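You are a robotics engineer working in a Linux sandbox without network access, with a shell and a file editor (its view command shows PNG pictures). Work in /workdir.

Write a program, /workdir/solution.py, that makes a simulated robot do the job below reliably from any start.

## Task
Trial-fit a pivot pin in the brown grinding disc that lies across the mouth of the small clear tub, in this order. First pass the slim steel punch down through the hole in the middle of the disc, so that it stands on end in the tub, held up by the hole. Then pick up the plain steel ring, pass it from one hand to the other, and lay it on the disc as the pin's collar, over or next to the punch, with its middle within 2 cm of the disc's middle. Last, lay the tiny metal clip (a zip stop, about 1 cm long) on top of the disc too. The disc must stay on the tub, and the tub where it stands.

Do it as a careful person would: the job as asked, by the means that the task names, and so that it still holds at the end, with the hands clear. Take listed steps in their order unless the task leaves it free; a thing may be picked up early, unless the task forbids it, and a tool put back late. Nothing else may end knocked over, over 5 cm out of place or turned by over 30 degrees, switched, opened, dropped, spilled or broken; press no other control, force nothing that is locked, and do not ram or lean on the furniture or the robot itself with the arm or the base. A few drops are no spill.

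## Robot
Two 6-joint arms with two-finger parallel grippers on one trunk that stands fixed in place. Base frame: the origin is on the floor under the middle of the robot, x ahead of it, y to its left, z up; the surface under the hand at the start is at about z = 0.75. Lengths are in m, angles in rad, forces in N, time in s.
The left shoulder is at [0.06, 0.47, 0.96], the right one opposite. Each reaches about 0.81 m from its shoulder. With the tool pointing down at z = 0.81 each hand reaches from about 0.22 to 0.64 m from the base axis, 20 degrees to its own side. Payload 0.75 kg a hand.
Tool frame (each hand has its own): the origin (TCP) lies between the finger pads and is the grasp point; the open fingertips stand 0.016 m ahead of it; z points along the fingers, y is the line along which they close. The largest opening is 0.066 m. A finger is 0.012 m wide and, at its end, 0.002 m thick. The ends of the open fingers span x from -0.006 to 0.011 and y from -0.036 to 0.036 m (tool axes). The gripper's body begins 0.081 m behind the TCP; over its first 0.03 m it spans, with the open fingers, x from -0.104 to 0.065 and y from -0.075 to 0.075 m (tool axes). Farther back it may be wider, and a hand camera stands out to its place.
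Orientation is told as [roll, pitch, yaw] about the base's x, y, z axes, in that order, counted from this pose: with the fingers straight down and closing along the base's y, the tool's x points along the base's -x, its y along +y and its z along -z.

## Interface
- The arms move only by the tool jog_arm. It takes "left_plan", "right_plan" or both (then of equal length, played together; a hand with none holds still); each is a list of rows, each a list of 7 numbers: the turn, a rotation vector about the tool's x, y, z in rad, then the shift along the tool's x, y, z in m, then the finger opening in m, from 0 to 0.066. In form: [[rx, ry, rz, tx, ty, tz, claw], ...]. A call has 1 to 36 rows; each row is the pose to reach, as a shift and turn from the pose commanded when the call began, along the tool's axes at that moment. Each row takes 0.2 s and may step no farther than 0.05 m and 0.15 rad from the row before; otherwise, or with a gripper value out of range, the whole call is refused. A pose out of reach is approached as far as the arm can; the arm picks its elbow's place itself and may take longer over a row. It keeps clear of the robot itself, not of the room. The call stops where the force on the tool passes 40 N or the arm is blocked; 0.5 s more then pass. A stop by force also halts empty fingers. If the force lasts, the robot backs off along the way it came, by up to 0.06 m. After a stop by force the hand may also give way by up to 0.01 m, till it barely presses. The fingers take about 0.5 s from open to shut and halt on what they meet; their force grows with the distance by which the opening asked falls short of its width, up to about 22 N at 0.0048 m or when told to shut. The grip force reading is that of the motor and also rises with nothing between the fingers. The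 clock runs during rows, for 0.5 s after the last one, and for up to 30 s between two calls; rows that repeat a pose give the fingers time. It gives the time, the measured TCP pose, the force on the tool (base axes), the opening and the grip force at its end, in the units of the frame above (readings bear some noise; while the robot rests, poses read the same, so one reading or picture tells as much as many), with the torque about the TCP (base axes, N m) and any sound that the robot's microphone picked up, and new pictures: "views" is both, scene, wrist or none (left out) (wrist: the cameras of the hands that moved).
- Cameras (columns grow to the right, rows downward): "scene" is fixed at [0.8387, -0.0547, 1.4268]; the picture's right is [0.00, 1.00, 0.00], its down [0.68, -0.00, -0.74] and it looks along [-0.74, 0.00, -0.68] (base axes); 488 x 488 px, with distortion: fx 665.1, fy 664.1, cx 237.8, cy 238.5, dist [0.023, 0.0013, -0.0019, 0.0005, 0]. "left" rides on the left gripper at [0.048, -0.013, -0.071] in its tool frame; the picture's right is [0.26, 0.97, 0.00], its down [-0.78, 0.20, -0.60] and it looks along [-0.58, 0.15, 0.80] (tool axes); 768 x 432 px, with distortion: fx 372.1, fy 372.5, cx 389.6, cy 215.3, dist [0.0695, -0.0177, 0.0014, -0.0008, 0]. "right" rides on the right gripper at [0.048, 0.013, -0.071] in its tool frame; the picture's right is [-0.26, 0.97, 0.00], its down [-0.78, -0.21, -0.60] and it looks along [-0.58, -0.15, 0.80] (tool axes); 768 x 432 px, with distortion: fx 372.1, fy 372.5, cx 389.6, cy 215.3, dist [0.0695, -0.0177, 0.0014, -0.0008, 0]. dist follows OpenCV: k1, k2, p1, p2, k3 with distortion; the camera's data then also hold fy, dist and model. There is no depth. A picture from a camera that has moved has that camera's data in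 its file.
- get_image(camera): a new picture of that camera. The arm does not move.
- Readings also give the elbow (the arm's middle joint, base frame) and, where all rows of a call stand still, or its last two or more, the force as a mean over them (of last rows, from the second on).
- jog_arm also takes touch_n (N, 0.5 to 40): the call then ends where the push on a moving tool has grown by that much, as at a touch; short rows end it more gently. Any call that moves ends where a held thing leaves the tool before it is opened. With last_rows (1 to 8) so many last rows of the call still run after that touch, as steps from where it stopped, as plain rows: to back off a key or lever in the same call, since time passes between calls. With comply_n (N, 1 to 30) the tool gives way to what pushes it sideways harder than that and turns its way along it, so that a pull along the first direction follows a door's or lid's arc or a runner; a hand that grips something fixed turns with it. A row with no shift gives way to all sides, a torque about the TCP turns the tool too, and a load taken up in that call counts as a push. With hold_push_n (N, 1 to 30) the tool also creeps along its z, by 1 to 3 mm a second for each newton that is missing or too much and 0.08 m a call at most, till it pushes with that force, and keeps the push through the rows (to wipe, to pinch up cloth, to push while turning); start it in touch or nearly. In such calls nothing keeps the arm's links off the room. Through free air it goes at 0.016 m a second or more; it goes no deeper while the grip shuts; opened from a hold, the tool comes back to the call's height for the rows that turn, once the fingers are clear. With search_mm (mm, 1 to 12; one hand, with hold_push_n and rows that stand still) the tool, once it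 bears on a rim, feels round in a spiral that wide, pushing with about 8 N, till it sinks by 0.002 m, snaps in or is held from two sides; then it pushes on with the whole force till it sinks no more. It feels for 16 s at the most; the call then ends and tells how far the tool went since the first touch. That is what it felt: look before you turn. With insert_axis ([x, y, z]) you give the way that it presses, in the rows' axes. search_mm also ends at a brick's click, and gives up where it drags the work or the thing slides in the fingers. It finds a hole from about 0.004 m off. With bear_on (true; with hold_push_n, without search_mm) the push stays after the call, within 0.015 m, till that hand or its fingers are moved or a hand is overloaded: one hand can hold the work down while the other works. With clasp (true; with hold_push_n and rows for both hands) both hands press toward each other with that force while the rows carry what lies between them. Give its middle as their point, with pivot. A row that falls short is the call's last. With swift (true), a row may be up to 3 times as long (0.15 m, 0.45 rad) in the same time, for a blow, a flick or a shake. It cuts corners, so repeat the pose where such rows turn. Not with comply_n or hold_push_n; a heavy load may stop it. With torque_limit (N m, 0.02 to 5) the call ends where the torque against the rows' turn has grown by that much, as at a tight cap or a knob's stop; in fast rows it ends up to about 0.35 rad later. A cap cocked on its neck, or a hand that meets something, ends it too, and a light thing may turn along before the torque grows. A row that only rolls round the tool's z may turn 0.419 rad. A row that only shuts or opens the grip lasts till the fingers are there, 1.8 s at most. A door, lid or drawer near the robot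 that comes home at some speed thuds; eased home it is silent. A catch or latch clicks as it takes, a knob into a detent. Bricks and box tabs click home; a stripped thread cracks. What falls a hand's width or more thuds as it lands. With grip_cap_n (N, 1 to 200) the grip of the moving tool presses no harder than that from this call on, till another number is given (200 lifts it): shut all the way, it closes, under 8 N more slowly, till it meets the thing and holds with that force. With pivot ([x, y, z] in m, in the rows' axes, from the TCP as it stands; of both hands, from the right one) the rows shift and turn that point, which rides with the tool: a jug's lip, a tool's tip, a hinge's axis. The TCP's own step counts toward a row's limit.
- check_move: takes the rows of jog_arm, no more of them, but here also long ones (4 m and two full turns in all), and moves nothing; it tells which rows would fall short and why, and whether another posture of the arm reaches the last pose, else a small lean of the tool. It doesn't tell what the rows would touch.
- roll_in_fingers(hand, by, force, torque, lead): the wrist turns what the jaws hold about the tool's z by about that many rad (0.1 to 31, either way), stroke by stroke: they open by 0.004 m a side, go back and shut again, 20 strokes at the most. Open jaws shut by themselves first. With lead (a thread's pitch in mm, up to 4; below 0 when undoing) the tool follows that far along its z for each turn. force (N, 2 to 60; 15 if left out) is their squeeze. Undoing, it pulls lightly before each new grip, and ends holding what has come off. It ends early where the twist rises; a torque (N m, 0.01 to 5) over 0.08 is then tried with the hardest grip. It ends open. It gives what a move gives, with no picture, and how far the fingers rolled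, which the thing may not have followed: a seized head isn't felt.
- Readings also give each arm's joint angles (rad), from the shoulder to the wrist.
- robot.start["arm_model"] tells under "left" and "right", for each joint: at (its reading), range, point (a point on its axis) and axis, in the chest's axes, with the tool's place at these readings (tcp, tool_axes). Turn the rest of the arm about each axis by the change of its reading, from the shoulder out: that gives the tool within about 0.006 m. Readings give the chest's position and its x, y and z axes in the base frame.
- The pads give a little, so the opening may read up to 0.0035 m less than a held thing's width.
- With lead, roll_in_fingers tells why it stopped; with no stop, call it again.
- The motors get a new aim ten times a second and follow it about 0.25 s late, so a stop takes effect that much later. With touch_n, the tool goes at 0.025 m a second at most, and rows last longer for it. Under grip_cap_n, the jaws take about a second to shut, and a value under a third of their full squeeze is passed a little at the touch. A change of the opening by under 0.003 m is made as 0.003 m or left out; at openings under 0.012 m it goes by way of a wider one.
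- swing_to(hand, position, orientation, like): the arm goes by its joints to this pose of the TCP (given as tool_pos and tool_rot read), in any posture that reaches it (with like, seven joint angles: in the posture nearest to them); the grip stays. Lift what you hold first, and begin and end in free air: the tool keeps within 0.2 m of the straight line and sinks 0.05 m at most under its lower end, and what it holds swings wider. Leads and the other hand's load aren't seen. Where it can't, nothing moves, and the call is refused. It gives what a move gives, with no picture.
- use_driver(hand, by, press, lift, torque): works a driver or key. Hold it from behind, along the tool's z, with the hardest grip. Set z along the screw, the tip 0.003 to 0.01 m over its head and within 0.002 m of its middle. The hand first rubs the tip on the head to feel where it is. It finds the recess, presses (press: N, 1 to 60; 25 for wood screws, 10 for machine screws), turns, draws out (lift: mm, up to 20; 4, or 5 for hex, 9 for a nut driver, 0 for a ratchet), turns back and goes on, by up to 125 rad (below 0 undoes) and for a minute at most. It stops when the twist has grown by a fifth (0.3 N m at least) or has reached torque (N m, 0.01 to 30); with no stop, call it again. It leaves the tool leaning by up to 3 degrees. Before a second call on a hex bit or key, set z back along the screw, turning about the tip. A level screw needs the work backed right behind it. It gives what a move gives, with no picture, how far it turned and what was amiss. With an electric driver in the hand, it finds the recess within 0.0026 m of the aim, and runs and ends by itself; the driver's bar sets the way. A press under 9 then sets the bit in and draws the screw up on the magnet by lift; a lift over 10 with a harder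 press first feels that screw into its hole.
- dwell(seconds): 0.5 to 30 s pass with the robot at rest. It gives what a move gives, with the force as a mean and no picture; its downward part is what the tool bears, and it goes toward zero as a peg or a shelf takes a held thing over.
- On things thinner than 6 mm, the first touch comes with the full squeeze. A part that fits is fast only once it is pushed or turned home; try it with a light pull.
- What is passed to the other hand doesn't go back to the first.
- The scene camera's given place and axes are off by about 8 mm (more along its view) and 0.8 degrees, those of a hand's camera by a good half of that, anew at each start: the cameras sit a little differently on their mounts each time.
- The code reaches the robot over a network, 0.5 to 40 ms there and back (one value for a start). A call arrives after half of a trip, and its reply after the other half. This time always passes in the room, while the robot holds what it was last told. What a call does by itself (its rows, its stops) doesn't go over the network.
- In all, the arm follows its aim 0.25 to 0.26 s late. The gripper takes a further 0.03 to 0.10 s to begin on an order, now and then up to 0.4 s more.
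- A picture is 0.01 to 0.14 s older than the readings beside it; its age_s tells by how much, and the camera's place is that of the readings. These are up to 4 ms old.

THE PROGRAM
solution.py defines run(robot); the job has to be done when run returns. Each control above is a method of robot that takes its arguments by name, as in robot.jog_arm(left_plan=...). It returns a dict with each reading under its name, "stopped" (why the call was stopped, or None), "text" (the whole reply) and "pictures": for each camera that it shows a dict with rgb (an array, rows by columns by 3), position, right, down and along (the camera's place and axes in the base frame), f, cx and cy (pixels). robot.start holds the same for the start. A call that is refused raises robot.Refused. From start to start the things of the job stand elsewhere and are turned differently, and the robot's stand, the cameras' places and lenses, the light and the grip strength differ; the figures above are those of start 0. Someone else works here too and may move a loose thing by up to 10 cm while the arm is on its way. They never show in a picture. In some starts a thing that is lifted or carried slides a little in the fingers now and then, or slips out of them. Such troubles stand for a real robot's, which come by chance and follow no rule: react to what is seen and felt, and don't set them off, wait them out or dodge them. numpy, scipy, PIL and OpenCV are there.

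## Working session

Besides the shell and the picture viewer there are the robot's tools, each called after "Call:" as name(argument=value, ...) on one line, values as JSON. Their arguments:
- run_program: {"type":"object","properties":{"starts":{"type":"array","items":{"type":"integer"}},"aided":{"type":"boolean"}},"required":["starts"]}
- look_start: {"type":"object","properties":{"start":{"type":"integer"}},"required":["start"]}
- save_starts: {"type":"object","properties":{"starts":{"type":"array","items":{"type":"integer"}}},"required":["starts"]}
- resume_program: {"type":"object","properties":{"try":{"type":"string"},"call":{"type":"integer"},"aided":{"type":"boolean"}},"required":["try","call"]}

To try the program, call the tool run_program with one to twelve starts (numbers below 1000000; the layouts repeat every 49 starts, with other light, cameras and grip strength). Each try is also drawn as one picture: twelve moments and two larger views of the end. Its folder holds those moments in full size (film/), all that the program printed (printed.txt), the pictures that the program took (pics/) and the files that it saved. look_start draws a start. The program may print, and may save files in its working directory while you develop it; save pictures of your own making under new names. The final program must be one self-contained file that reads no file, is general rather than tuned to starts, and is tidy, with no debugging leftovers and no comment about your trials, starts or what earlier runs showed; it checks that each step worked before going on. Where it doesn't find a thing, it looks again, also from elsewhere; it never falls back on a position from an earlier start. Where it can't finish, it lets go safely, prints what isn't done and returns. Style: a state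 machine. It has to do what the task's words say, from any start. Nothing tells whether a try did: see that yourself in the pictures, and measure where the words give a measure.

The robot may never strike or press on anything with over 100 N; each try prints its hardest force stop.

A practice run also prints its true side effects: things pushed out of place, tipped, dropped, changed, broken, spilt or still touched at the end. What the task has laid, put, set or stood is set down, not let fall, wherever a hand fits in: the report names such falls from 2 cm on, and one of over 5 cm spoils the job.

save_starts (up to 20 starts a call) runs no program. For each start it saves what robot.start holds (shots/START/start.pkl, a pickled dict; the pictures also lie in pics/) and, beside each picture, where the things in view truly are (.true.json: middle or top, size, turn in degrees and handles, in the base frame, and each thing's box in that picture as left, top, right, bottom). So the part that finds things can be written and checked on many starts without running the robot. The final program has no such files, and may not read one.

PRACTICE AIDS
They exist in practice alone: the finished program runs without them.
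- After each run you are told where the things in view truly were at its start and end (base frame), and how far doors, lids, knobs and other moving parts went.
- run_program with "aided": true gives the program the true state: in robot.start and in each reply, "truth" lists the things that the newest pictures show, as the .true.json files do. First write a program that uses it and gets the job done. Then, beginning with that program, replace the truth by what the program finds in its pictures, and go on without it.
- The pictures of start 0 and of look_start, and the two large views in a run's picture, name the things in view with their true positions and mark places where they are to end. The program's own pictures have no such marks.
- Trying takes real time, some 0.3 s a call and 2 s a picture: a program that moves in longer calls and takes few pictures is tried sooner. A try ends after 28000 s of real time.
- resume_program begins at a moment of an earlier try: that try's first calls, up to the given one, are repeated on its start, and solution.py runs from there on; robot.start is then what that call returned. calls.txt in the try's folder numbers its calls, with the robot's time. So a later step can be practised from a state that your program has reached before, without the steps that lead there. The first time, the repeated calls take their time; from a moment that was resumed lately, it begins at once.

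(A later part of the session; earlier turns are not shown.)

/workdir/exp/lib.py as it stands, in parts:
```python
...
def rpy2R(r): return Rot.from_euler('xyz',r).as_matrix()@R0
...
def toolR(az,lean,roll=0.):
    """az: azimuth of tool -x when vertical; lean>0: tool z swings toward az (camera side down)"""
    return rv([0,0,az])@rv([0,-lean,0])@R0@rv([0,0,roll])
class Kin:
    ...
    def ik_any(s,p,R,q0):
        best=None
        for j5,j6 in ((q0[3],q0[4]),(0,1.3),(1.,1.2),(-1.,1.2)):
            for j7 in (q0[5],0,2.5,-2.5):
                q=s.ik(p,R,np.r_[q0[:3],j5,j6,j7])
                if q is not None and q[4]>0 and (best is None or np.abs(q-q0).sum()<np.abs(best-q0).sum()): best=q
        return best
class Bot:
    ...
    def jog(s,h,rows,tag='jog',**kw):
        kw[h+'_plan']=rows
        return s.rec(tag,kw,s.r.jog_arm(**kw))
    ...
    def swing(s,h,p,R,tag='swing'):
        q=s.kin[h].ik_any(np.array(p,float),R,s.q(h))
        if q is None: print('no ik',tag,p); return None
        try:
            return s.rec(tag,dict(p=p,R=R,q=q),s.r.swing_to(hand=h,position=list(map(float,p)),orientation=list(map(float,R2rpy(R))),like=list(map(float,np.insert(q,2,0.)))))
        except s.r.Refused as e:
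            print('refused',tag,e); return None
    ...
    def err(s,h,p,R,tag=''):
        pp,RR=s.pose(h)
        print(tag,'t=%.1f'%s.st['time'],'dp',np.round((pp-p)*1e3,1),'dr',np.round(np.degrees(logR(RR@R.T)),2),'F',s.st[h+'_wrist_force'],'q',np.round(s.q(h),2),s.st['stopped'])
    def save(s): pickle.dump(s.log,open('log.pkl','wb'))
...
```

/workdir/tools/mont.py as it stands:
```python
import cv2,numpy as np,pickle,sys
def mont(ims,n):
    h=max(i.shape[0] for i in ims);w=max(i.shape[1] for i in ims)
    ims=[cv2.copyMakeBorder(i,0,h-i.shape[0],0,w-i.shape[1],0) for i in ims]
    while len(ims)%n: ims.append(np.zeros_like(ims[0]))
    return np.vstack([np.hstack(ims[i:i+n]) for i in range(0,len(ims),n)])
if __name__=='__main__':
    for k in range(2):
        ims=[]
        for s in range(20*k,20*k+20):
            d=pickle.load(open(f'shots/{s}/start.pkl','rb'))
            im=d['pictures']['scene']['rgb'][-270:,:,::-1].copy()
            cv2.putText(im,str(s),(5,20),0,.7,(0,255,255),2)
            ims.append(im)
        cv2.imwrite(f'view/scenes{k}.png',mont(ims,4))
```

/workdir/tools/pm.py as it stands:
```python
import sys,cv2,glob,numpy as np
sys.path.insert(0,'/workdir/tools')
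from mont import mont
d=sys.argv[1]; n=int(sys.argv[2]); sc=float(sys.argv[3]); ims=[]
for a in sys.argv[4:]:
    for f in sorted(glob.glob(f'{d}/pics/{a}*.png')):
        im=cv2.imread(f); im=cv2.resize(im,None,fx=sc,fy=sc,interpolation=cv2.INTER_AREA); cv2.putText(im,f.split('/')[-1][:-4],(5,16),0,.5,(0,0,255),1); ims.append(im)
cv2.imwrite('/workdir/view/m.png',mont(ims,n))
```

View /workdir/view/m.png

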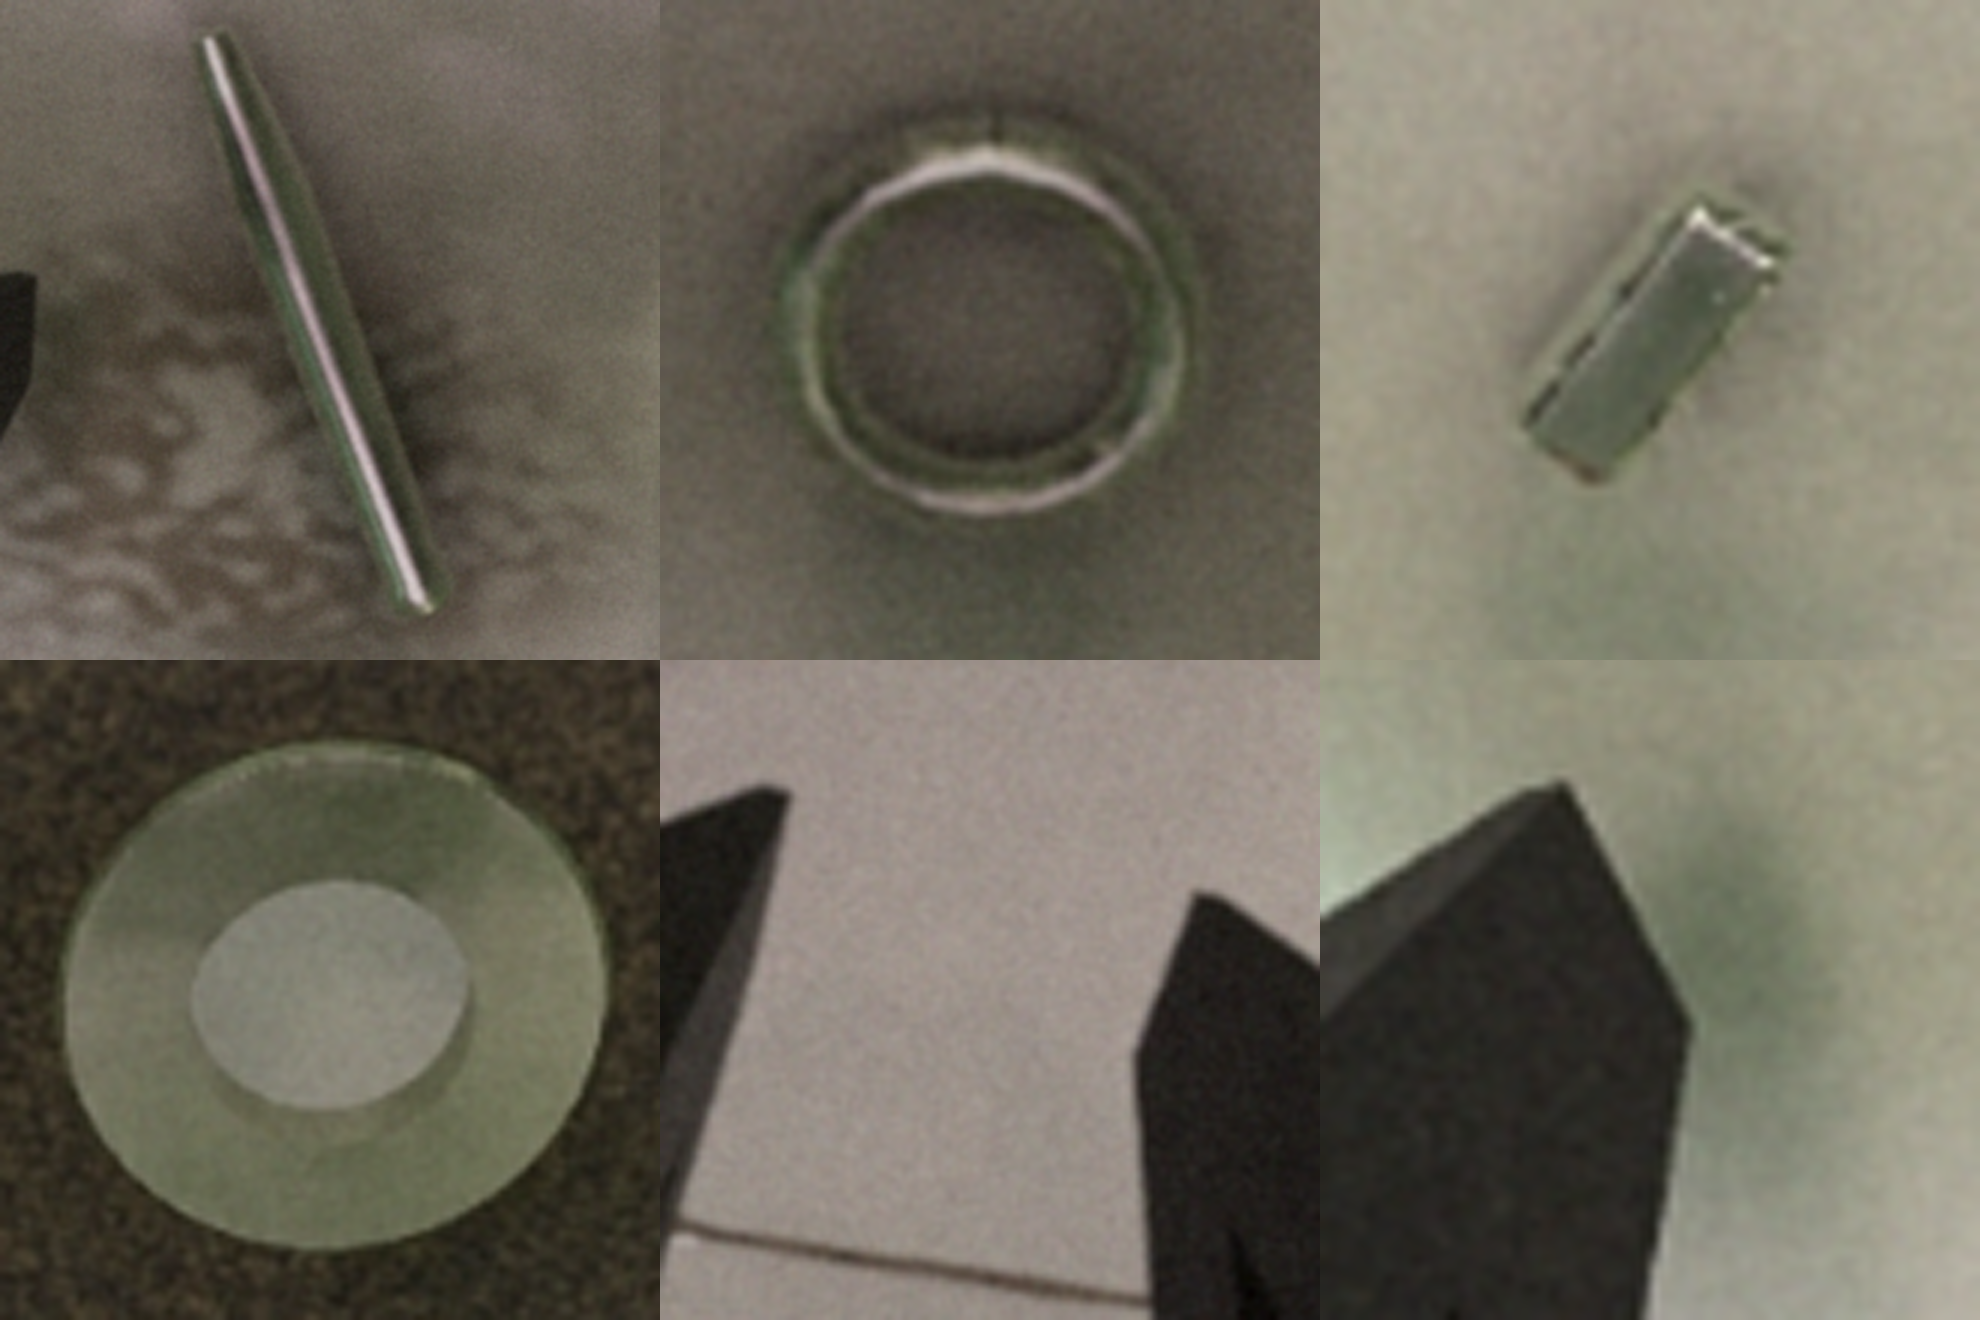

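```bash
cd /workdir; cat > exp/e2.py <<'E'
CAM={'left':(np.array([0.048,-0.013,-0.071]),np.array([[0.26,0.97,0],[-0.78,0.2,-0.6],[-0.58,0.15,0.8]])),
     'right':(np.array([0.048,0.013,-0.071]),np.array([[-0.26,0.97,0],[-0.78,-0.21,-0.6],[-0.58,-0.15,0.8]]))}
def run(robot):
    b=Bot(robot)
    rng=np.random.default_rng(int(1e4*robot.start['left_tool_pos'][0]))
    try:
        T={t['name']:t for t in robot.start['truth']}
        disc=np.array(T['grinding disc']['centre'])
        for h,sg in(('left',1),('right',-1)):
            b.swing(h,[0.3,sg*0.42,1.05],toolR(0,0),'park')
        for h,sg in(('left',1),('right',-1)):
            n=0;last=None
            for it in range(100000):
                p=np.array([rng.uniform(.25,.6),sg*rng.uniform(-.12,.3),rng.uniform(.92,1.05)])
                az0=np.arctan2(p[1]-sg*.47,p[0]-.06)
                R=toolR(az0+rng.uniform(-.8,.8),rng.uniform(-.2,1.2),rng.uniform(-3.1,3.1))
                c=p+R@CAM[h][0]; v=CAM[h][1]@R.T@(disc-c)
                if v[2]<.1 or abs(v[0]/v[2])>.6 or not -.4<v[1]/v[2]<-.15 or np.linalg.norm(v)>.33 or (R@CAM[h][1][2])[2]>-.6: continue
                if min((p+R@np.array([x,y,-.09]))[2] for x in(-.104,.065) for y in(-.075,.075))<.9: continue
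                q=b.kin[h].ik_any(p,R,b.q(h))
                if q is None or q[2]<.6: continue
                r=b.swing(h,p,R)
                if r is None: continue
                b.err(h,p,R,'sw')
                r=b.jog(h,[[0,0,0,0,0,0,0.066]]*2,tag='cal',views='wrist')
                n+=1
                if n>=22: break
            b.swing(h,[0.3,sg*0.42,1.05],toolR(0,0),'park')
    finally:
        b.save()
E
cat exp/lib.py exp/e2.py > solution.py
```

```text
(no output)
```

Call:
run_program(starts=[0,1,2], aided=true)

```text
start 0: the program ran to its end; ended at 159 s after 92 calls; force stops 0; side effects: none; picture: runs/004_start0/film.png
truly, at the start (base frame, m): steel punch middle [0.304, 0.108, 0.754], turned 30.0 degrees; small lidded tub middle [0.383, -0.06, 0.774], turned -90.0 degrees; steel ring middle [0.415, 0.11, 0.752], turned -171.0 degrees; grinding disc middle [0.383, -0.06, 0.8], turned -90.0 degrees; zip stop middle [0.414, -0.269, 0.751], turned 134.0 degrees; lid middle [0.453, -0.48, 0.847], turned -90.0 degrees; left lid clip middle [0.613, -0.338, 0.798], turned to -0.0 degrees (shut 0.0, open 100.0); parts jar middle [0.453, -0.48, 0.797], turned -90.0 degrees; lid middle [0.303, -0.47, 0.758], turned -90.0 degrees; lid middle [0.613, -0.425, 0.809], turned -90.0 degrees; clip-lid box middle [0.613, -0.425, 0.78], turned -90.0 degrees
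truly, at the end (base frame, m): steel punch middle [0.304, 0.108, 0.754], turned 30.0 degrees; small lidded tub middle [0.383, -0.06, 0.774], turned -90.0 degrees; steel ring middle [0.415, 0.11, 0.752], turned -171.0 degrees; grinding disc middle [0.383, -0.06, 0.8], turned -90.0 degrees; zip stop middle [0.414, -0.269, 0.751], turned 134.0 degrees; lid middle [0.453, -0.48, 0.847], turned -90.0 degrees; lid middle [0.303, -0.47, 0.758], turned -90.0 degrees; parts jar middle [0.453, -0.48, 0.797], turned -90.0 degrees; lid middle [0.613, -0.425, 0.809], turned -90.0 degrees; left lid clip middle [0.613, -0.338, 0.798], turned to -0.0 degrees (shut 0.0, open 100.0); right lid clip middle [0.613, -0.512, 0.798], turned to -0.0 degrees (shut 0.0, open 100.0); clip-lid box middle [0.613, -0.425, 0.78], turned -90.0 degrees
truly, parts that move: left lid clip turns from 0 (shut) to 100 (open) degrees: -0 at the start, -0 to -0 on the way, -0 at the end; right lid clip turns from 0 (shut) to 100 (open) degrees: -0 at the start, -0 to -0 on the way, -0 at the end
8] None
sw t=88.2 dp [-0.7 -3.1 -5.7] dr [-0.74  0.32  0.08] F [-6.5, -8.8, 1.6] q [0.82 0.66 1.05 0.14 1.31 2.46] None
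sw t=93.0 dp [  0.5  -1.7 -21.2] dr [-1.97  1.32 -0.69] F [9.3, 16.0, -2.9] q [ 1.08  0.26  1.79 -0.67  0.62 -1.59] None
sw t=96.5 dp [-1.8 -2.  -6.6] dr [-0.77  0.36  0.3 ] F [-12.9, -10.7, -3.0] q [0.75 0.26 1.61 0.52 0.96 0.69] None
sw t=99.7 dp [  1.2   0.8 -17.7] dr [-1.58  1.38 -0.32] F [9.7, 15.9, -1.1] q [ 1.05  0.21  1.66 -0.3   1.1  -1.29] None
sw t=102.5 dp [-0.8 -0.  -6.3] dr [-0.67  0.31 -0.25] F [-21.8, -18.5, -9.8] q [ 0.7   0.65  0.77  0.05  1.87 -1.64] None
sw t=104.5 dp [  2.2   0.6 -18.2] dr [-1.3   1.89 -0.45] F [19.1, 17.7, 6.5] q [ 0.75  0.65  0.79  0.01  1.87 -1.74] None
sw t=108.7 dp [  0.3   0.5 -27.2] dr [-2.15  1.96  0.69] F [19.5, 16.4, 3.0] q [0.66 0.48 1.22 0.42 1.17 1.11] None
sw t=111.1 dp [  2.5   2.4 -19.9] dr [-1.88  1.22 -0.59] F [11.2, 18.0, 0.5] q [1.03 0.32 1.38 0.09 1.31 0.23] None
sw t=114.3 dp [ -0.2   2.6 -15.2] dr [-1.86  1.47  0.82] F [11.9, 10.7, 0.6] q [ 0.7  -0.14  2.1   0.48  0.39  1.42] None
sw t=117.8 dp [-0.6 -2.8 -5.9] dr [-0.52  0.61  0.09] F [-12.7, -18.3, -3.2] q [0.96 0.6  1.17 0.1  1.3  2.52] None
sw t=121.9 dp [  1.7   3.4 -19.9] dr [-1.54  1.57 -0.1 ] F [14.9, 14.9, 2.8] q [ 0.77  0.32  1.3   0.09  1.46 -0.69] None
sw t=125.2 dp [  1.6   1.3 -21.8] dr [-2.11  1.7   0.49] F [11.7, 9.1, 0.0] q [0.7  0.26 1.42 0.39 1.14 1.36] None
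sw t=128.5 dp [ 0.1 -1.5 -2. ] dr [-0.09  0.25 -0.56] F [1.1, 3.0, 6.5] q [ 0.96  0.37  1.62 -0.52  0.81 -0.71] None
sw t=131.1 dp [ -0.9  -0.  -21.3] dr [-2.12  1.58 -0.08] F [2.0, 3.1, -8.4] q [ 0.91  0.19  1.62 -0.14  1.16 -1.74] None
sw t=136.7 dp [-1.8 -0.2 -2.1] dr [-0.56  0.36  0.47] F [-1.1, -0.9, 4.7] q [0.76 0.2  1.78 0.28 0.71 2.97] None
sw t=139.1 dp [  0.9  -0.7 -13.2] dr [-1.81  1.23  0.09] F [10.9, 10.6, -2.0] q [ 0.87 -0.08  2.27  0.78  0.29  2.24] None
sw t=141.6 dp [-4.3 -0.8 -5.8] dr [-0.16  1.   -0.05] F [-12.2, -7.5, -2.9] q [0.59 0.03 1.97 0.38 0.45 2.01] None
sw t=144.4 dp [-1.6 -4.  -7.1] dr [-0.55  0.87 -0.12] F [-6.9, -14.5, -0.3] q [ 1.03  0.33  1.66 -0.56  0.73  2.83] None
sw t=148.1 dp [ -2.1  -1.4 -10.6] dr [-1.33  0.67 -0.26] F [-8.1, -10.8, -6.7] q [0.94 0.33 1.46 0.01 1.32 0.46] None
sw t=151.0 dp [  0.1  -1.4 -14.4] dr [-2.05  1.09  0.37] F [6.9, 11.1, -1.2] q [ 1.07  0.07  1.9  -0.06  0.94  1.88] None
sw t=156.0 dp [-2.7 -1.  -7.2] dr [-0.76  0.61 -0.26] F [-18.6, -16.4, -3.6] q [ 0.78  0.6   1.1   0.12  1.27 -1.95] None

start 1: the program ran to its end; ended at 164 s after 92 calls; force stops 0; side effects: none; picture: runs/004_start1/film.png
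truly, at the start (base frame, m): steel punch middle [0.384, 0.03, 0.754], turned -131.0 degrees; small lidded tub middle [0.366, -0.11, 0.774], turned -90.0 degrees; steel ring middle [0.473, 0.102, 0.752], turned 119.0 degrees; grinding disc middle [0.366, -0.11, 0.8], turned -90.0 degrees; zip stop middle [0.464, -0.238, 0.751], turned 156.0 degrees; lid middle [0.436, -0.53, 0.847], turned -90.0 degrees; left lid clip middle [0.596, -0.388, 0.798], turned to -0.0 degrees (shut 0.0, open 100.0); parts jar middle [0.436, -0.53, 0.797], turned -90.0 degrees; lid middle [0.286, -0.52, 0.758], turned -90.0 degrees; lid middle [0.596, -0.475, 0.809], turned -90.0 degrees
truly, at the end (base frame, m): steel punch middle [0.384, 0.03, 0.754], turned -131.0 degrees; small lidded tub middle [0.366, -0.11, 0.774], turned -90.0 degrees; steel ring middle [0.473, 0.102, 0.752], turned 119.0 degrees; grinding disc middle [0.366, -0.11, 0.8], turned -90.0 degrees; zip stop middle [0.464, -0.238, 0.751], turned 156.0 degrees; lid middle [0.436, -0.53, 0.847], turned -90.0 degrees; lid middle [0.286, -0.52, 0.758], turned -90.0 degrees; parts jar middle [0.436, -0.53, 0.797], turned -90.0 degrees; lid middle [0.596, -0.475, 0.809], turned -90.0 degrees; left lid clip middle [0.596, -0.388, 0.798], turned to -0.0 degrees (shut 0.0, open 100.0); clip-lid box middle [0.596, -0.475, 0.78], turned -90.0 degrees; right lid clip middle [0.596, -0.562, 0.798], turned to -0.0 degrees (shut 0.0, open 100.0)
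truly, parts that move: left lid clip turns from 0 (shut) to 100 (open) degrees: -0 at the start, -0 to -0 on the way, -0 at the end; right lid clip turns from 0 (shut) to 100 (open) degrees: -0 at the start, -0 to -0 on the way, -0 at the end
dp [  0.4   1.3 -13.6] dr [-1.14  1.6   0.6 ] F [13.5, 6.7, 1.4] q [ 0.45 -0.05  2.    0.49  0.72  2.1 ] None
sw t=98.7 dp [-2.  -3.4 -6.4] dr [-0.51  0.54 -0.51] F [-13.1, -15.6, -3.0] q [0.84 0.54 1.28 0.02 1.36 1.96] None
sw t=103.7 dp [ 1.6 -0.3 -7.6] dr [-0.98  0.85 -0.57] F [5.8, 12.1, -2.2] q [ 1.11 -0.28  2.55 -1.89  0.4  -2.27] None
sw t=108.4 dp [-3.4 -2.5 -6.2] dr [-0.94  0.55  0.43] F [-11.2, -9.2, -2.3] q [0.71 0.14 1.88 0.4  0.85 1.69] None
sw t=113.7 dp [-0.2 -1.4 -7.3] dr [-0.67  0.64 -0.25] F [-15.9, -18.9, -10.5] q [ 0.83  0.54  0.9   0.02  1.69 -2.75] None
sw t=117.1 dp [ -1.    1.4 -15. ] dr [-1.2   1.97  0.42] F [16.4, 9.8, 1.4] q [ 0.49  0.26  1.6   0.02  1.36 -0.48] None
sw t=119.3 dp [-2.5 -4.8 -5.7] dr [-0.68  1.01 -0.09] F [-9.8, -12.5, -0.7] q [0.86 0.38 1.52 0.01 1.23 0.22] None
sw t=123.0 dp [ -1.1  -0.1 -22.6] dr [-1.77  2.08  0.11] F [-4.5, -3.1, -8.8] q [ 0.63  0.38  1.27  0.24  1.33 -2.31] None
sw t=126.0 dp [ -0.2  -1.1 -16.8] dr [-1.43  1.81  0.23] F [15.8, 12.0, 0.8] q [ 0.73  0.34  1.55  0.01  1.28 -0.45] None
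sw t=128.0 dp [  0.6  -1.3 -14.6] dr [-1.79  1.75 -0.61] F [11.0, 13.0, 0.7] q [ 0.87  0.24  1.7   0.    1.24 -0.7 ] None
sw t=131.1 dp [  1.3   1.7 -12. ] dr [-1.38  1.05  0.27] F [10.0, 11.8, 0.3] q [0.82 0.01 1.77 0.18 1.24 1.05] None
sw t=133.8 dp [-0.8  1.2 -6.6] dr [-0.84  0.93  0.81] F [11.0, 5.3, 1.7] q [ 0.46 -0.43  2.5   1.01  0.62  1.35] None
sw t=138.6 dp [-1.  -2.5 -6.4] dr [-0.51  0.86 -0.27] F [-14.5, -14.7, -5.7] q [ 0.79  0.46  1.23  0.1   1.37 -2.57] None
sw t=141.3 dp [  0.6  -0.8 -17.3] dr [-1.73  1.64  0.33] F [14.2, 14.5, 0.8] q [ 0.86  0.3   1.56 -0.04  1.24 -1.3 ] None
sw t=145.7 dp [  1.2   0.9 -14.9] dr [-1.73  1.37 -0.04] F [8.8, 10.5, 0.7] q [ 0.93  0.04  1.76 -0.06  0.96  2.22] None
sw t=148.5 dp [  0.9   1.7 -12.5] dr [-1.44  1.37 -0.28] F [10.9, 11.1, 2.0] q [ 0.78 -0.05  1.84  0.25  1.03  0.81] None
sw t=150.6 dp [-0.7 -0.6 -0.7] dr [-0.32  0.2   0.05] F [1.0, 1.9, 6.2] q [0.76 0.03 1.88 0.38 0.98 0.35] None
sw t=152.8 dp [-0.6  0.3 -9. ] dr [-1.28  1.22  0.63] F [10.7, 9.3, 1.3] q [ 0.68 -0.16  2.15  0.49  0.93  1.  ] None
sw t=155.4 dp [-0.7 -3.6 -5.4] dr [-0.51  0.67 -0.32] F [-7.8, -15.3, -3.8] q [ 1.08  0.3   1.49  0.02  1.42 -0.15] None
sw t=157.8 dp [ -1.1   1.4 -15.5] dr [-1.47  1.7  -0.05] F [13.2, 12.9, 2.0] q [ 0.77  0.2   1.64 -0.06  1.21 -1.01] None
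sw t=161.3 dp [-0.3 -2.1 -8.2] dr [-0.89  0.85 -0.06] F [-10.7, -21.9, -6.0] q [ 1.06  0.54  1.04 -0.16  1.36  1.41] None

start 2: the program ran to its end; ended at 176 s after 92 calls; force stops 0; side effects: none; picture: runs/004_start2/film.png
truly, at the start (base frame, m): steel punch middle [0.437, 0.186, 0.754], turned 81.0 degrees; small lidded tub middle [0.499, -0.06, 0.774], turned -90.0 degrees; steel ring middle [0.598, 0.246, 0.752], turned -72.0 degrees; grinding disc middle [0.499, -0.06, 0.8], turned -90.0 degrees; zip stop middle [0.508, -0.221, 0.751], turned -122.0 degrees; lid middle [0.419, -0.47, 0.758], turned -90.0 degrees
truly, at the end (base frame, m): steel punch middle [0.437, 0.186, 0.754], turned 81.0 degrees; small lidded tub middle [0.499, -0.06, 0.774], turned -90.0 degrees; steel ring middle [0.598, 0.246, 0.752], turned -72.0 degrees; grinding disc middle [0.499, -0.06, 0.8], turned -90.0 degrees; lid middle [0.419, -0.47, 0.758], turned -90.0 degrees; lid middle [0.569, -0.48, 0.847], turned -90.0 degrees; parts jar middle [0.569, -0.48, 0.797], turned -90.0 degrees
truly, parts that move: left lid clip turns from 0 (shut) to 100 (open) degrees: -0 at the start, -0 to -0 on the way, -0 at the end
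.49  0.85 -0.29] F [-20.3, -18.4, -6.4] q [0.7  0.7  0.85 0.01 1.61 0.22] None
sw t=98.7 dp [ -0.8   0.7 -10.6] dr [-0.85  0.93 -0.12] F [11.3, 7.7, 4.6] q [ 0.58  0.7   0.92  0.02  1.59 -2.39] None
sw t=102.5 dp [  0.1  -1.8 -19.5] dr [-1.56  1.74  0.46] F [15.1, 10.2, -1.5] q [0.61 0.31 1.69 0.62 0.83 0.12] None
sw t=106.0 dp [-2.1 -3.5 -7. ] dr [-0.44  1.07 -0.5 ] F [-12.2, -12.3, -1.9] q [ 0.72  0.36  1.59 -0.19  0.82 -2.04] None
sw t=109.9 dp [  1.9  -1.2 -18.3] dr [-1.51  1.22  0.1 ] F [12.7, 13.6, -1.3] q [ 0.89  0.29  1.61 -0.12  1.01  0.78] None
sw t=113.1 dp [  0.3   1.  -21.4] dr [-1.86  1.8   0.21] F [10.8, 13.4, -2.5] q [ 0.8   0.23  1.8  -0.52  0.32  2.72] None
sw t=119.1 dp [-2.6 -0.8 -7.8] dr [-0.55  0.75 -0.17] F [-11.0, -9.7, -4.4] q [ 0.75  0.28  1.44 -0.25  1.   -2.38] None
sw t=123.8 dp [  2.7  -0.3 -17.5] dr [-1.68  1.33  0.17] F [11.6, 12.7, 0.0] q [ 0.91  0.22  1.59 -0.07  1.    1.42] None
sw t=128.7 dp [-4.6 -1.3 -8.9] dr [-0.91  1.11 -0.22] F [-12.4, -11.2, -0.7] q [ 0.79  0.39  1.52 -0.04  0.62 -2.66] None
sw t=134.2 dp [ -3.1  -1.  -28. ] dr [-2.09  2.39  0.28] F [2.0, 2.8, -6.8] q [ 0.74  0.38  1.51 -0.03  0.7   2.05] None
sw t=139.4 dp [-3.6 -1.  -9.3] dr [-0.54  0.98 -0.04] F [-17.0, -10.8, -3.2] q [ 0.65  0.44  1.32  0.17  0.85 -2.23] None
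sw t=142.6 dp [  0.8  -0.1 -15.3] dr [-1.25  1.29 -0.43] F [8.7, 12.2, -2.5] q [ 1.03  0.16  1.97 -1.07  0.87 -1.73] None
sw t=145.9 dp [-1.5 -0.4 -7.5] dr [-0.91  0.47  0.34] F [-21.2, -16.6, -8.1] q [ 0.69  0.69  0.74 -0.02  1.76  0.15] None
sw t=148.2 dp [  2.7  -1.4 -23.8] dr [-2.21  1.9  -0.29] F [19.0, 16.4, 3.6] q [ 0.72  0.52  1.11  0.19  1.35 -0.08] None
sw t=151.4 dp [  1.9  -1.1 -23.1] dr [-1.46  2.07 -0.4 ] F [13.9, 13.1, 0.3] q [ 0.78  0.29  1.65 -0.23  0.51 -1.82] None
sw t=154.2 dp [-0.1 -3.5 -7.2] dr [-0.63  0.25  0.03] F [-14.2, -14.9, -5.7] q [ 0.81  0.47  1.19  0.08  1.39 -0.72] None
sw t=157.2 dp [ -0.3  -2.8 -21.1] dr [-1.56  1.82 -0.77] F [-4.6, -8.0, -6.2] q [ 0.97  0.47  1.17 -0.42  1.14 -1.83] None
sw t=161.8 dp [ -1.3   2.3 -16.7] dr [-0.96  1.85  0.52] F [13.8, 7.5, -4.2] q [0.51 0.11 2.07 0.85 0.13 1.78] None
sw t=165.0 dp [-1.1 -2.7 -7.2] dr [-0.54  0.7  -0.49] F [-13.8, -15.8, -3.3] q [ 0.82  0.54  1.22 -0.03  1.37  1.52] None
sw t=167.8 dp [ -0.5   2.1 -15.7] dr [-1.46  1.44  0.54] F [12.2, 9.5, -0.1] q [0.61 0.03 1.96 0.67 0.55 1.38] None
sw t=172.4 dp [-2.3 -5.4 -9.3] dr [-0.75  1.06 -0.83] F [-11.1, -11.6, 1.2] q [ 0.77  0.4   1.66 -0.24  0.37 -2.  ] None
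```

```bash
cd /workdir; cat > tools/geo.py <<'E'
import numpy as np,cv2,pickle,json,sys
sys.path.insert(0,'/workdir/exp')
from lib import *
class Cam:
    def __init__(s,p):
        s.p=np.array(p['position'],float); M=np.array([p['right'],p['down'],p['along']],float).T
        u,_,vt=np.linalg.svd(M); s.R=u@vt
        s.f=np.array([p['f'],p['fy']]); s.c=np.array([p['cx'],p['cy']]); s.d=np.array(p['dist'],float); s.rgb=p['rgb']
    def px(s,v):
        x=v[...,0]/v[...,2];y=v[...,1]/v[...,2];r=np.minimum(x*x+y*y,2.2);k1,k2,p1,p2,k3=s.d
        g=1+r*(k1+r*(k2+r*k3))
        return np.stack([x*g+2*p1*x*y+p2*(r+2*x*x),y*g+p1*(r+2*y*y)+2*p2*x*y],-1)*s.f+s.c
    def proj(s,P): return s.px((np.asarray(P)-s.p)@s.R)
    def rays(s,uv):
        K=np.array([[s.f[0],0,s.c[0]],[0,s.f[1],s.c[1]],[0,0,1]])
        n=cv2.undistortPoints(np.asarray(uv,float).reshape(-1,1,2),K,s.d).reshape(-1,2)
        return np.c_[n,np.ones(len(n))]
    def onplane(s,uv,z):
        d=s.rays(uv)@s.R.T
        return s.p+d*((z-s.p[2])/d[:,2])[:,None]
    def top(s,x0,x1,y0,y1,z,res):
        X,Y=np.meshgrid(np.arange(x0,x1,res),np.arange(y0,y1,res),indexing='ij')
        P=np.stack([X,Y,np.full_like(X,z)],-1); v=(P-s.p)@s.R; uv=s.px(v).astype(np.float32); uv[v[...,2]<=0.01]=-9
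        return cv2.remap(s.rgb,uv[...,0],uv[...,1],cv2.INTER_LINEAR)
def truth(s):
    out={}
    for c in('scene','left','right'):
        for t in json.load(open(f'/workdir/shots/{s}/pics/000_{c}.true.json'))['things']: out[t['name']]=t
    return out
E
python3 - <<'E'
import sys; sys.path.insert(0,'tools')
from geo import *
ims=[]
for s in range(40):
    d=pickle.load(open(f'shots/{s}/start.pkl','rb')); c=Cam(d['pictures']['scene']); T=truth(s)
    t=np.array(T['grinding disc']['centre'])
    im=c.top(t[0]-.3,t[0]+.4-1e-6,t[1]-.55,t[1]+.6-1e-6,.75,.001).astype(np.float32)
    im[im.sum(-1)==0]=np.nan
    ims.append(im[:700,:1150].astype(np.float16))
m=np.nanmedian(np.array(ims),0)
cv2.imwrite('view/m.png',np.nan_to_num(m).astype(np.uint8)[...,::-1])
E
```

```text
(no output)
```

View /workdir/view/m.png

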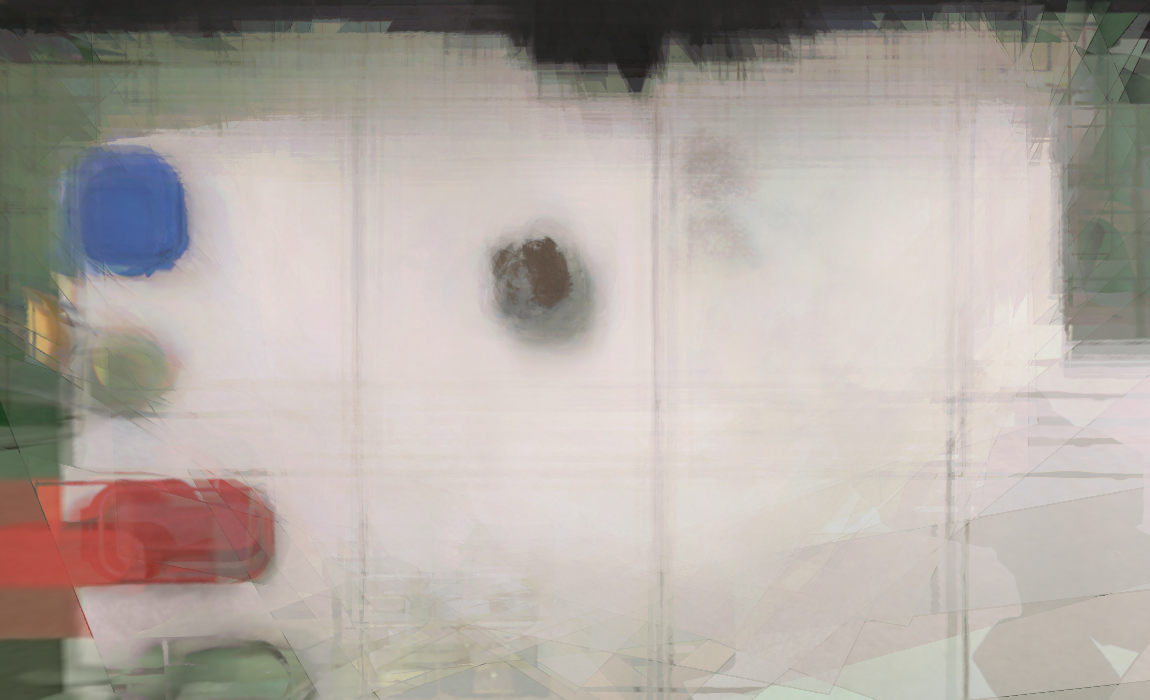

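```bash
cd /workdir; ls runs/004_start1/pics | grep png | tr '\n' ' '; python3 tools/pm.py runs/004_start1 4 .5 00[4-9] 01 06
```

```text
000_left.png 000_right.png 000_scene.png 005_left.png 008_left.png 010_left.png 013_left.png 015_left.png 018_left.png 020_left.png 023_left.png 025_left.png 028_left.png 030_left.png 033_left.png 036_left.png 038_left.png 041_left.png 044_left.png 046_left.png 049_left.png 052_left.png 054_left.png 057_left.png 059_left.png 063_right.png 066_right.png 068_right.png 071_right.png 074_right.png 076_right.png 079_right.png 081_right.png 084_right.png 086_right.png 088_right.png 091_right.png 093_right.png 096_right.png 098_right.png 100_right.png 103_right.png 105_right.png 107_right.png 110_right.png 112_right.png 114_right.png 
```

View /workdir/view/m.png

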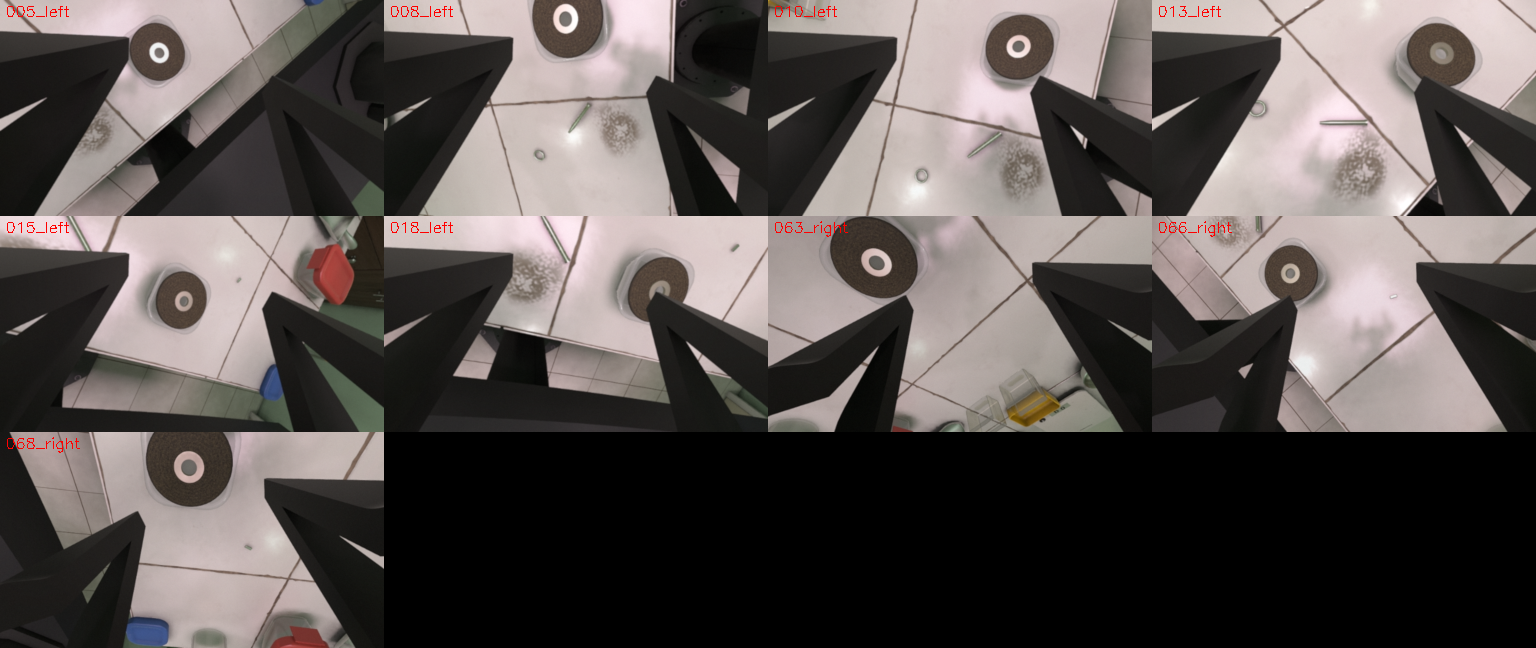

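```bash
cd /workdir; python3 - <<'E'
import sys; sys.path.insert(0,'tools')
from geo import *
from mont import mont
ims=[]
for s in range(40):
    d=pickle.load(open(f'shots/{s}/start.pkl','rb'))
    for h in('left','right'):
        c=Cam(d['pictures'][h]); p=np.array(d[h+'_tool_pos']); R=rpy2R(d[h+'_tool_rot'])
        if s<8: print(s,h,np.round(R.T@(c.p-p)*1e3,1),np.round((R.T@c.R).T.ravel(),3),c.f,c.c,c.d)
        im=c.rgb[...,::-1].copy()
        for sg in(-1,1):
            for x in(-.004,.004):
                uv=c.proj(p+R@np.array([x,sg*.033,.016])); cv2.circle(im,tuple(np.int32(uv)),3,(0,0,255),-1)
        if s<12: ims.append(im[30:260,200:580])
cv2.imwrite('view/m.png',mont(ims,4))
E
```

```text
0 left [ 48.5 -12.5 -71.2] [ 0.257  0.966  0.    -0.775  0.206 -0.597 -0.577  0.153  0.802] [372.1 372.5] [389.6 215.3] [ 0.0695 -0.0177  0.0014 -0.0008  0.    ]
0 right [ 48.   13.  -71.2] [-0.254  0.967 -0.    -0.776 -0.204 -0.596 -0.577 -0.151  0.803] [372.1 372.5] [389.6 215.3] [ 0.0695 -0.0177  0.0014 -0.0008  0.    ]
1 left [ 47.9 -12.7 -71. ] [ 0.255  0.967 -0.002 -0.777  0.204 -0.596 -0.576  0.154  0.803] [372.1 372.5] [389.6 215.3] [ 0.0695 -0.0177  0.0014 -0.0008  0.    ]
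1 right [ 47.8  12.9 -71.3] [-0.258  0.966 -0.001 -0.776 -0.207 -0.596 -0.576 -0.153  0.803] [372.1 372.5] [389.6 215.3] [ 0.0695 -0.0177  0.0014 -0.0008  0.    ]
2 left [ 47.9 -12.4 -71.3] [ 0.256  0.967 -0.001 -0.776  0.205 -0.597 -0.577  0.153  0.802] [372.1 372.5] [389.6 215.3] [ 0.0695 -0.0177  0.0014 -0.0008  0.    ]
2 right [ 47.8  12.9 -71.4] [-0.256  0.967 -0.001 -0.775 -0.206 -0.597 -0.577 -0.152  0.802] [372.1 372.5] [389.6 215.3] [ 0.0695 -0.0177  0.0014 -0.0008  0.    ]
3 left [ 48.1 -13.1 -71. ] [ 0.255  0.967 -0.001 -0.776  0.204 -0.597 -0.577  0.153  0.802] [372.1 372.5] [389.6 215.3] [ 0.0695 -0.0177  0.0014 -0.0008  0.    ]
3 right [ 48.2  12.3 -71.1] [-0.256  0.967 -0.002 -0.776 -0.206 -0.596 -0.576 -0.151  0.803] [372.1 372.5] [389.6 215.3] [ 0.0695 -0.0177  0.0014 -0.0008  0.    ]
4 left [ 47.8 -12.8 -71.5] [ 0.255  0.967 -0.001 -0.776  0.204 -0.597 -0.577  0.153  0.802] [372.1 372.5] [389.6 215.3] [ 0.0695 -0.0177  0.0014 -0.0008  0.    ]
4 right [ 47.6  12.6 -71.2] [-0.257  0.966 -0.001 -0.776 -0.207 -0.596 -0.576 -0.153  0.803] [372.1 372.5] [389.6 215.3] [ 0.0695 -0.0177  0.0014 -0.0008  0.    ]
5 left [ 48.2 -12.9 -71.1] [ 0.255  0.967  0.001 -0.776  0.205 -0.597 -0.577  0.151  0.803] [372.1 372.5] [389.6 215.3] [ 0.0695 -0.0177  0.0014 -0.0008  0.    ]
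5 right [ 48.1  12.9 -70.9] [-0.257  0.967 -0.    -0.776 -0.206 -0.596 -0.576 -0.153  0.803] [372.1 372.5] [389.6 215.3] [ 0.0695 -0.0177  0.0014 -0.0008  0.    ]
6 left [ 48.4 -12.9 -71.1] [ 0.255  0.967  0.    -0.776  0.205 -0.596 -0.577  0.152  0.803] [372.1 372.5] [389.6 215.3] [ 0.0695 -0.0177  0.0014 -0.0008  0.    ]
6 right [ 48.3  12.8 -71.2] [-0.257  0.966 -0.    -0.776 -0.207 -0.596 -0.576 -0.153  0.803] [372.1 372.5] [389.6 215.3] [ 0.0695 -0.0177  0.0014 -0.0008  0.    ]
7 left [ 48.2 -13.1 -71.2] [ 0.255  0.967 -0.001 -0.776  0.204 -0.596 -0.576  0.153  0.803] [372.1 372.5] [389.6 215.3] [ 0.0695 -0.0177  0.0014 -0.0008  0.    ]
7 right [ 48.4  12.8 -71.1] [-0.257  0.966 -0.001 -0.777 -0.207 -0.594 -0.575 -0.152  0.804] [372.1 372.5] [389.6 215.3] [ 0.0695 -0.0177  0.0014 -0.0008  0.    ]
```

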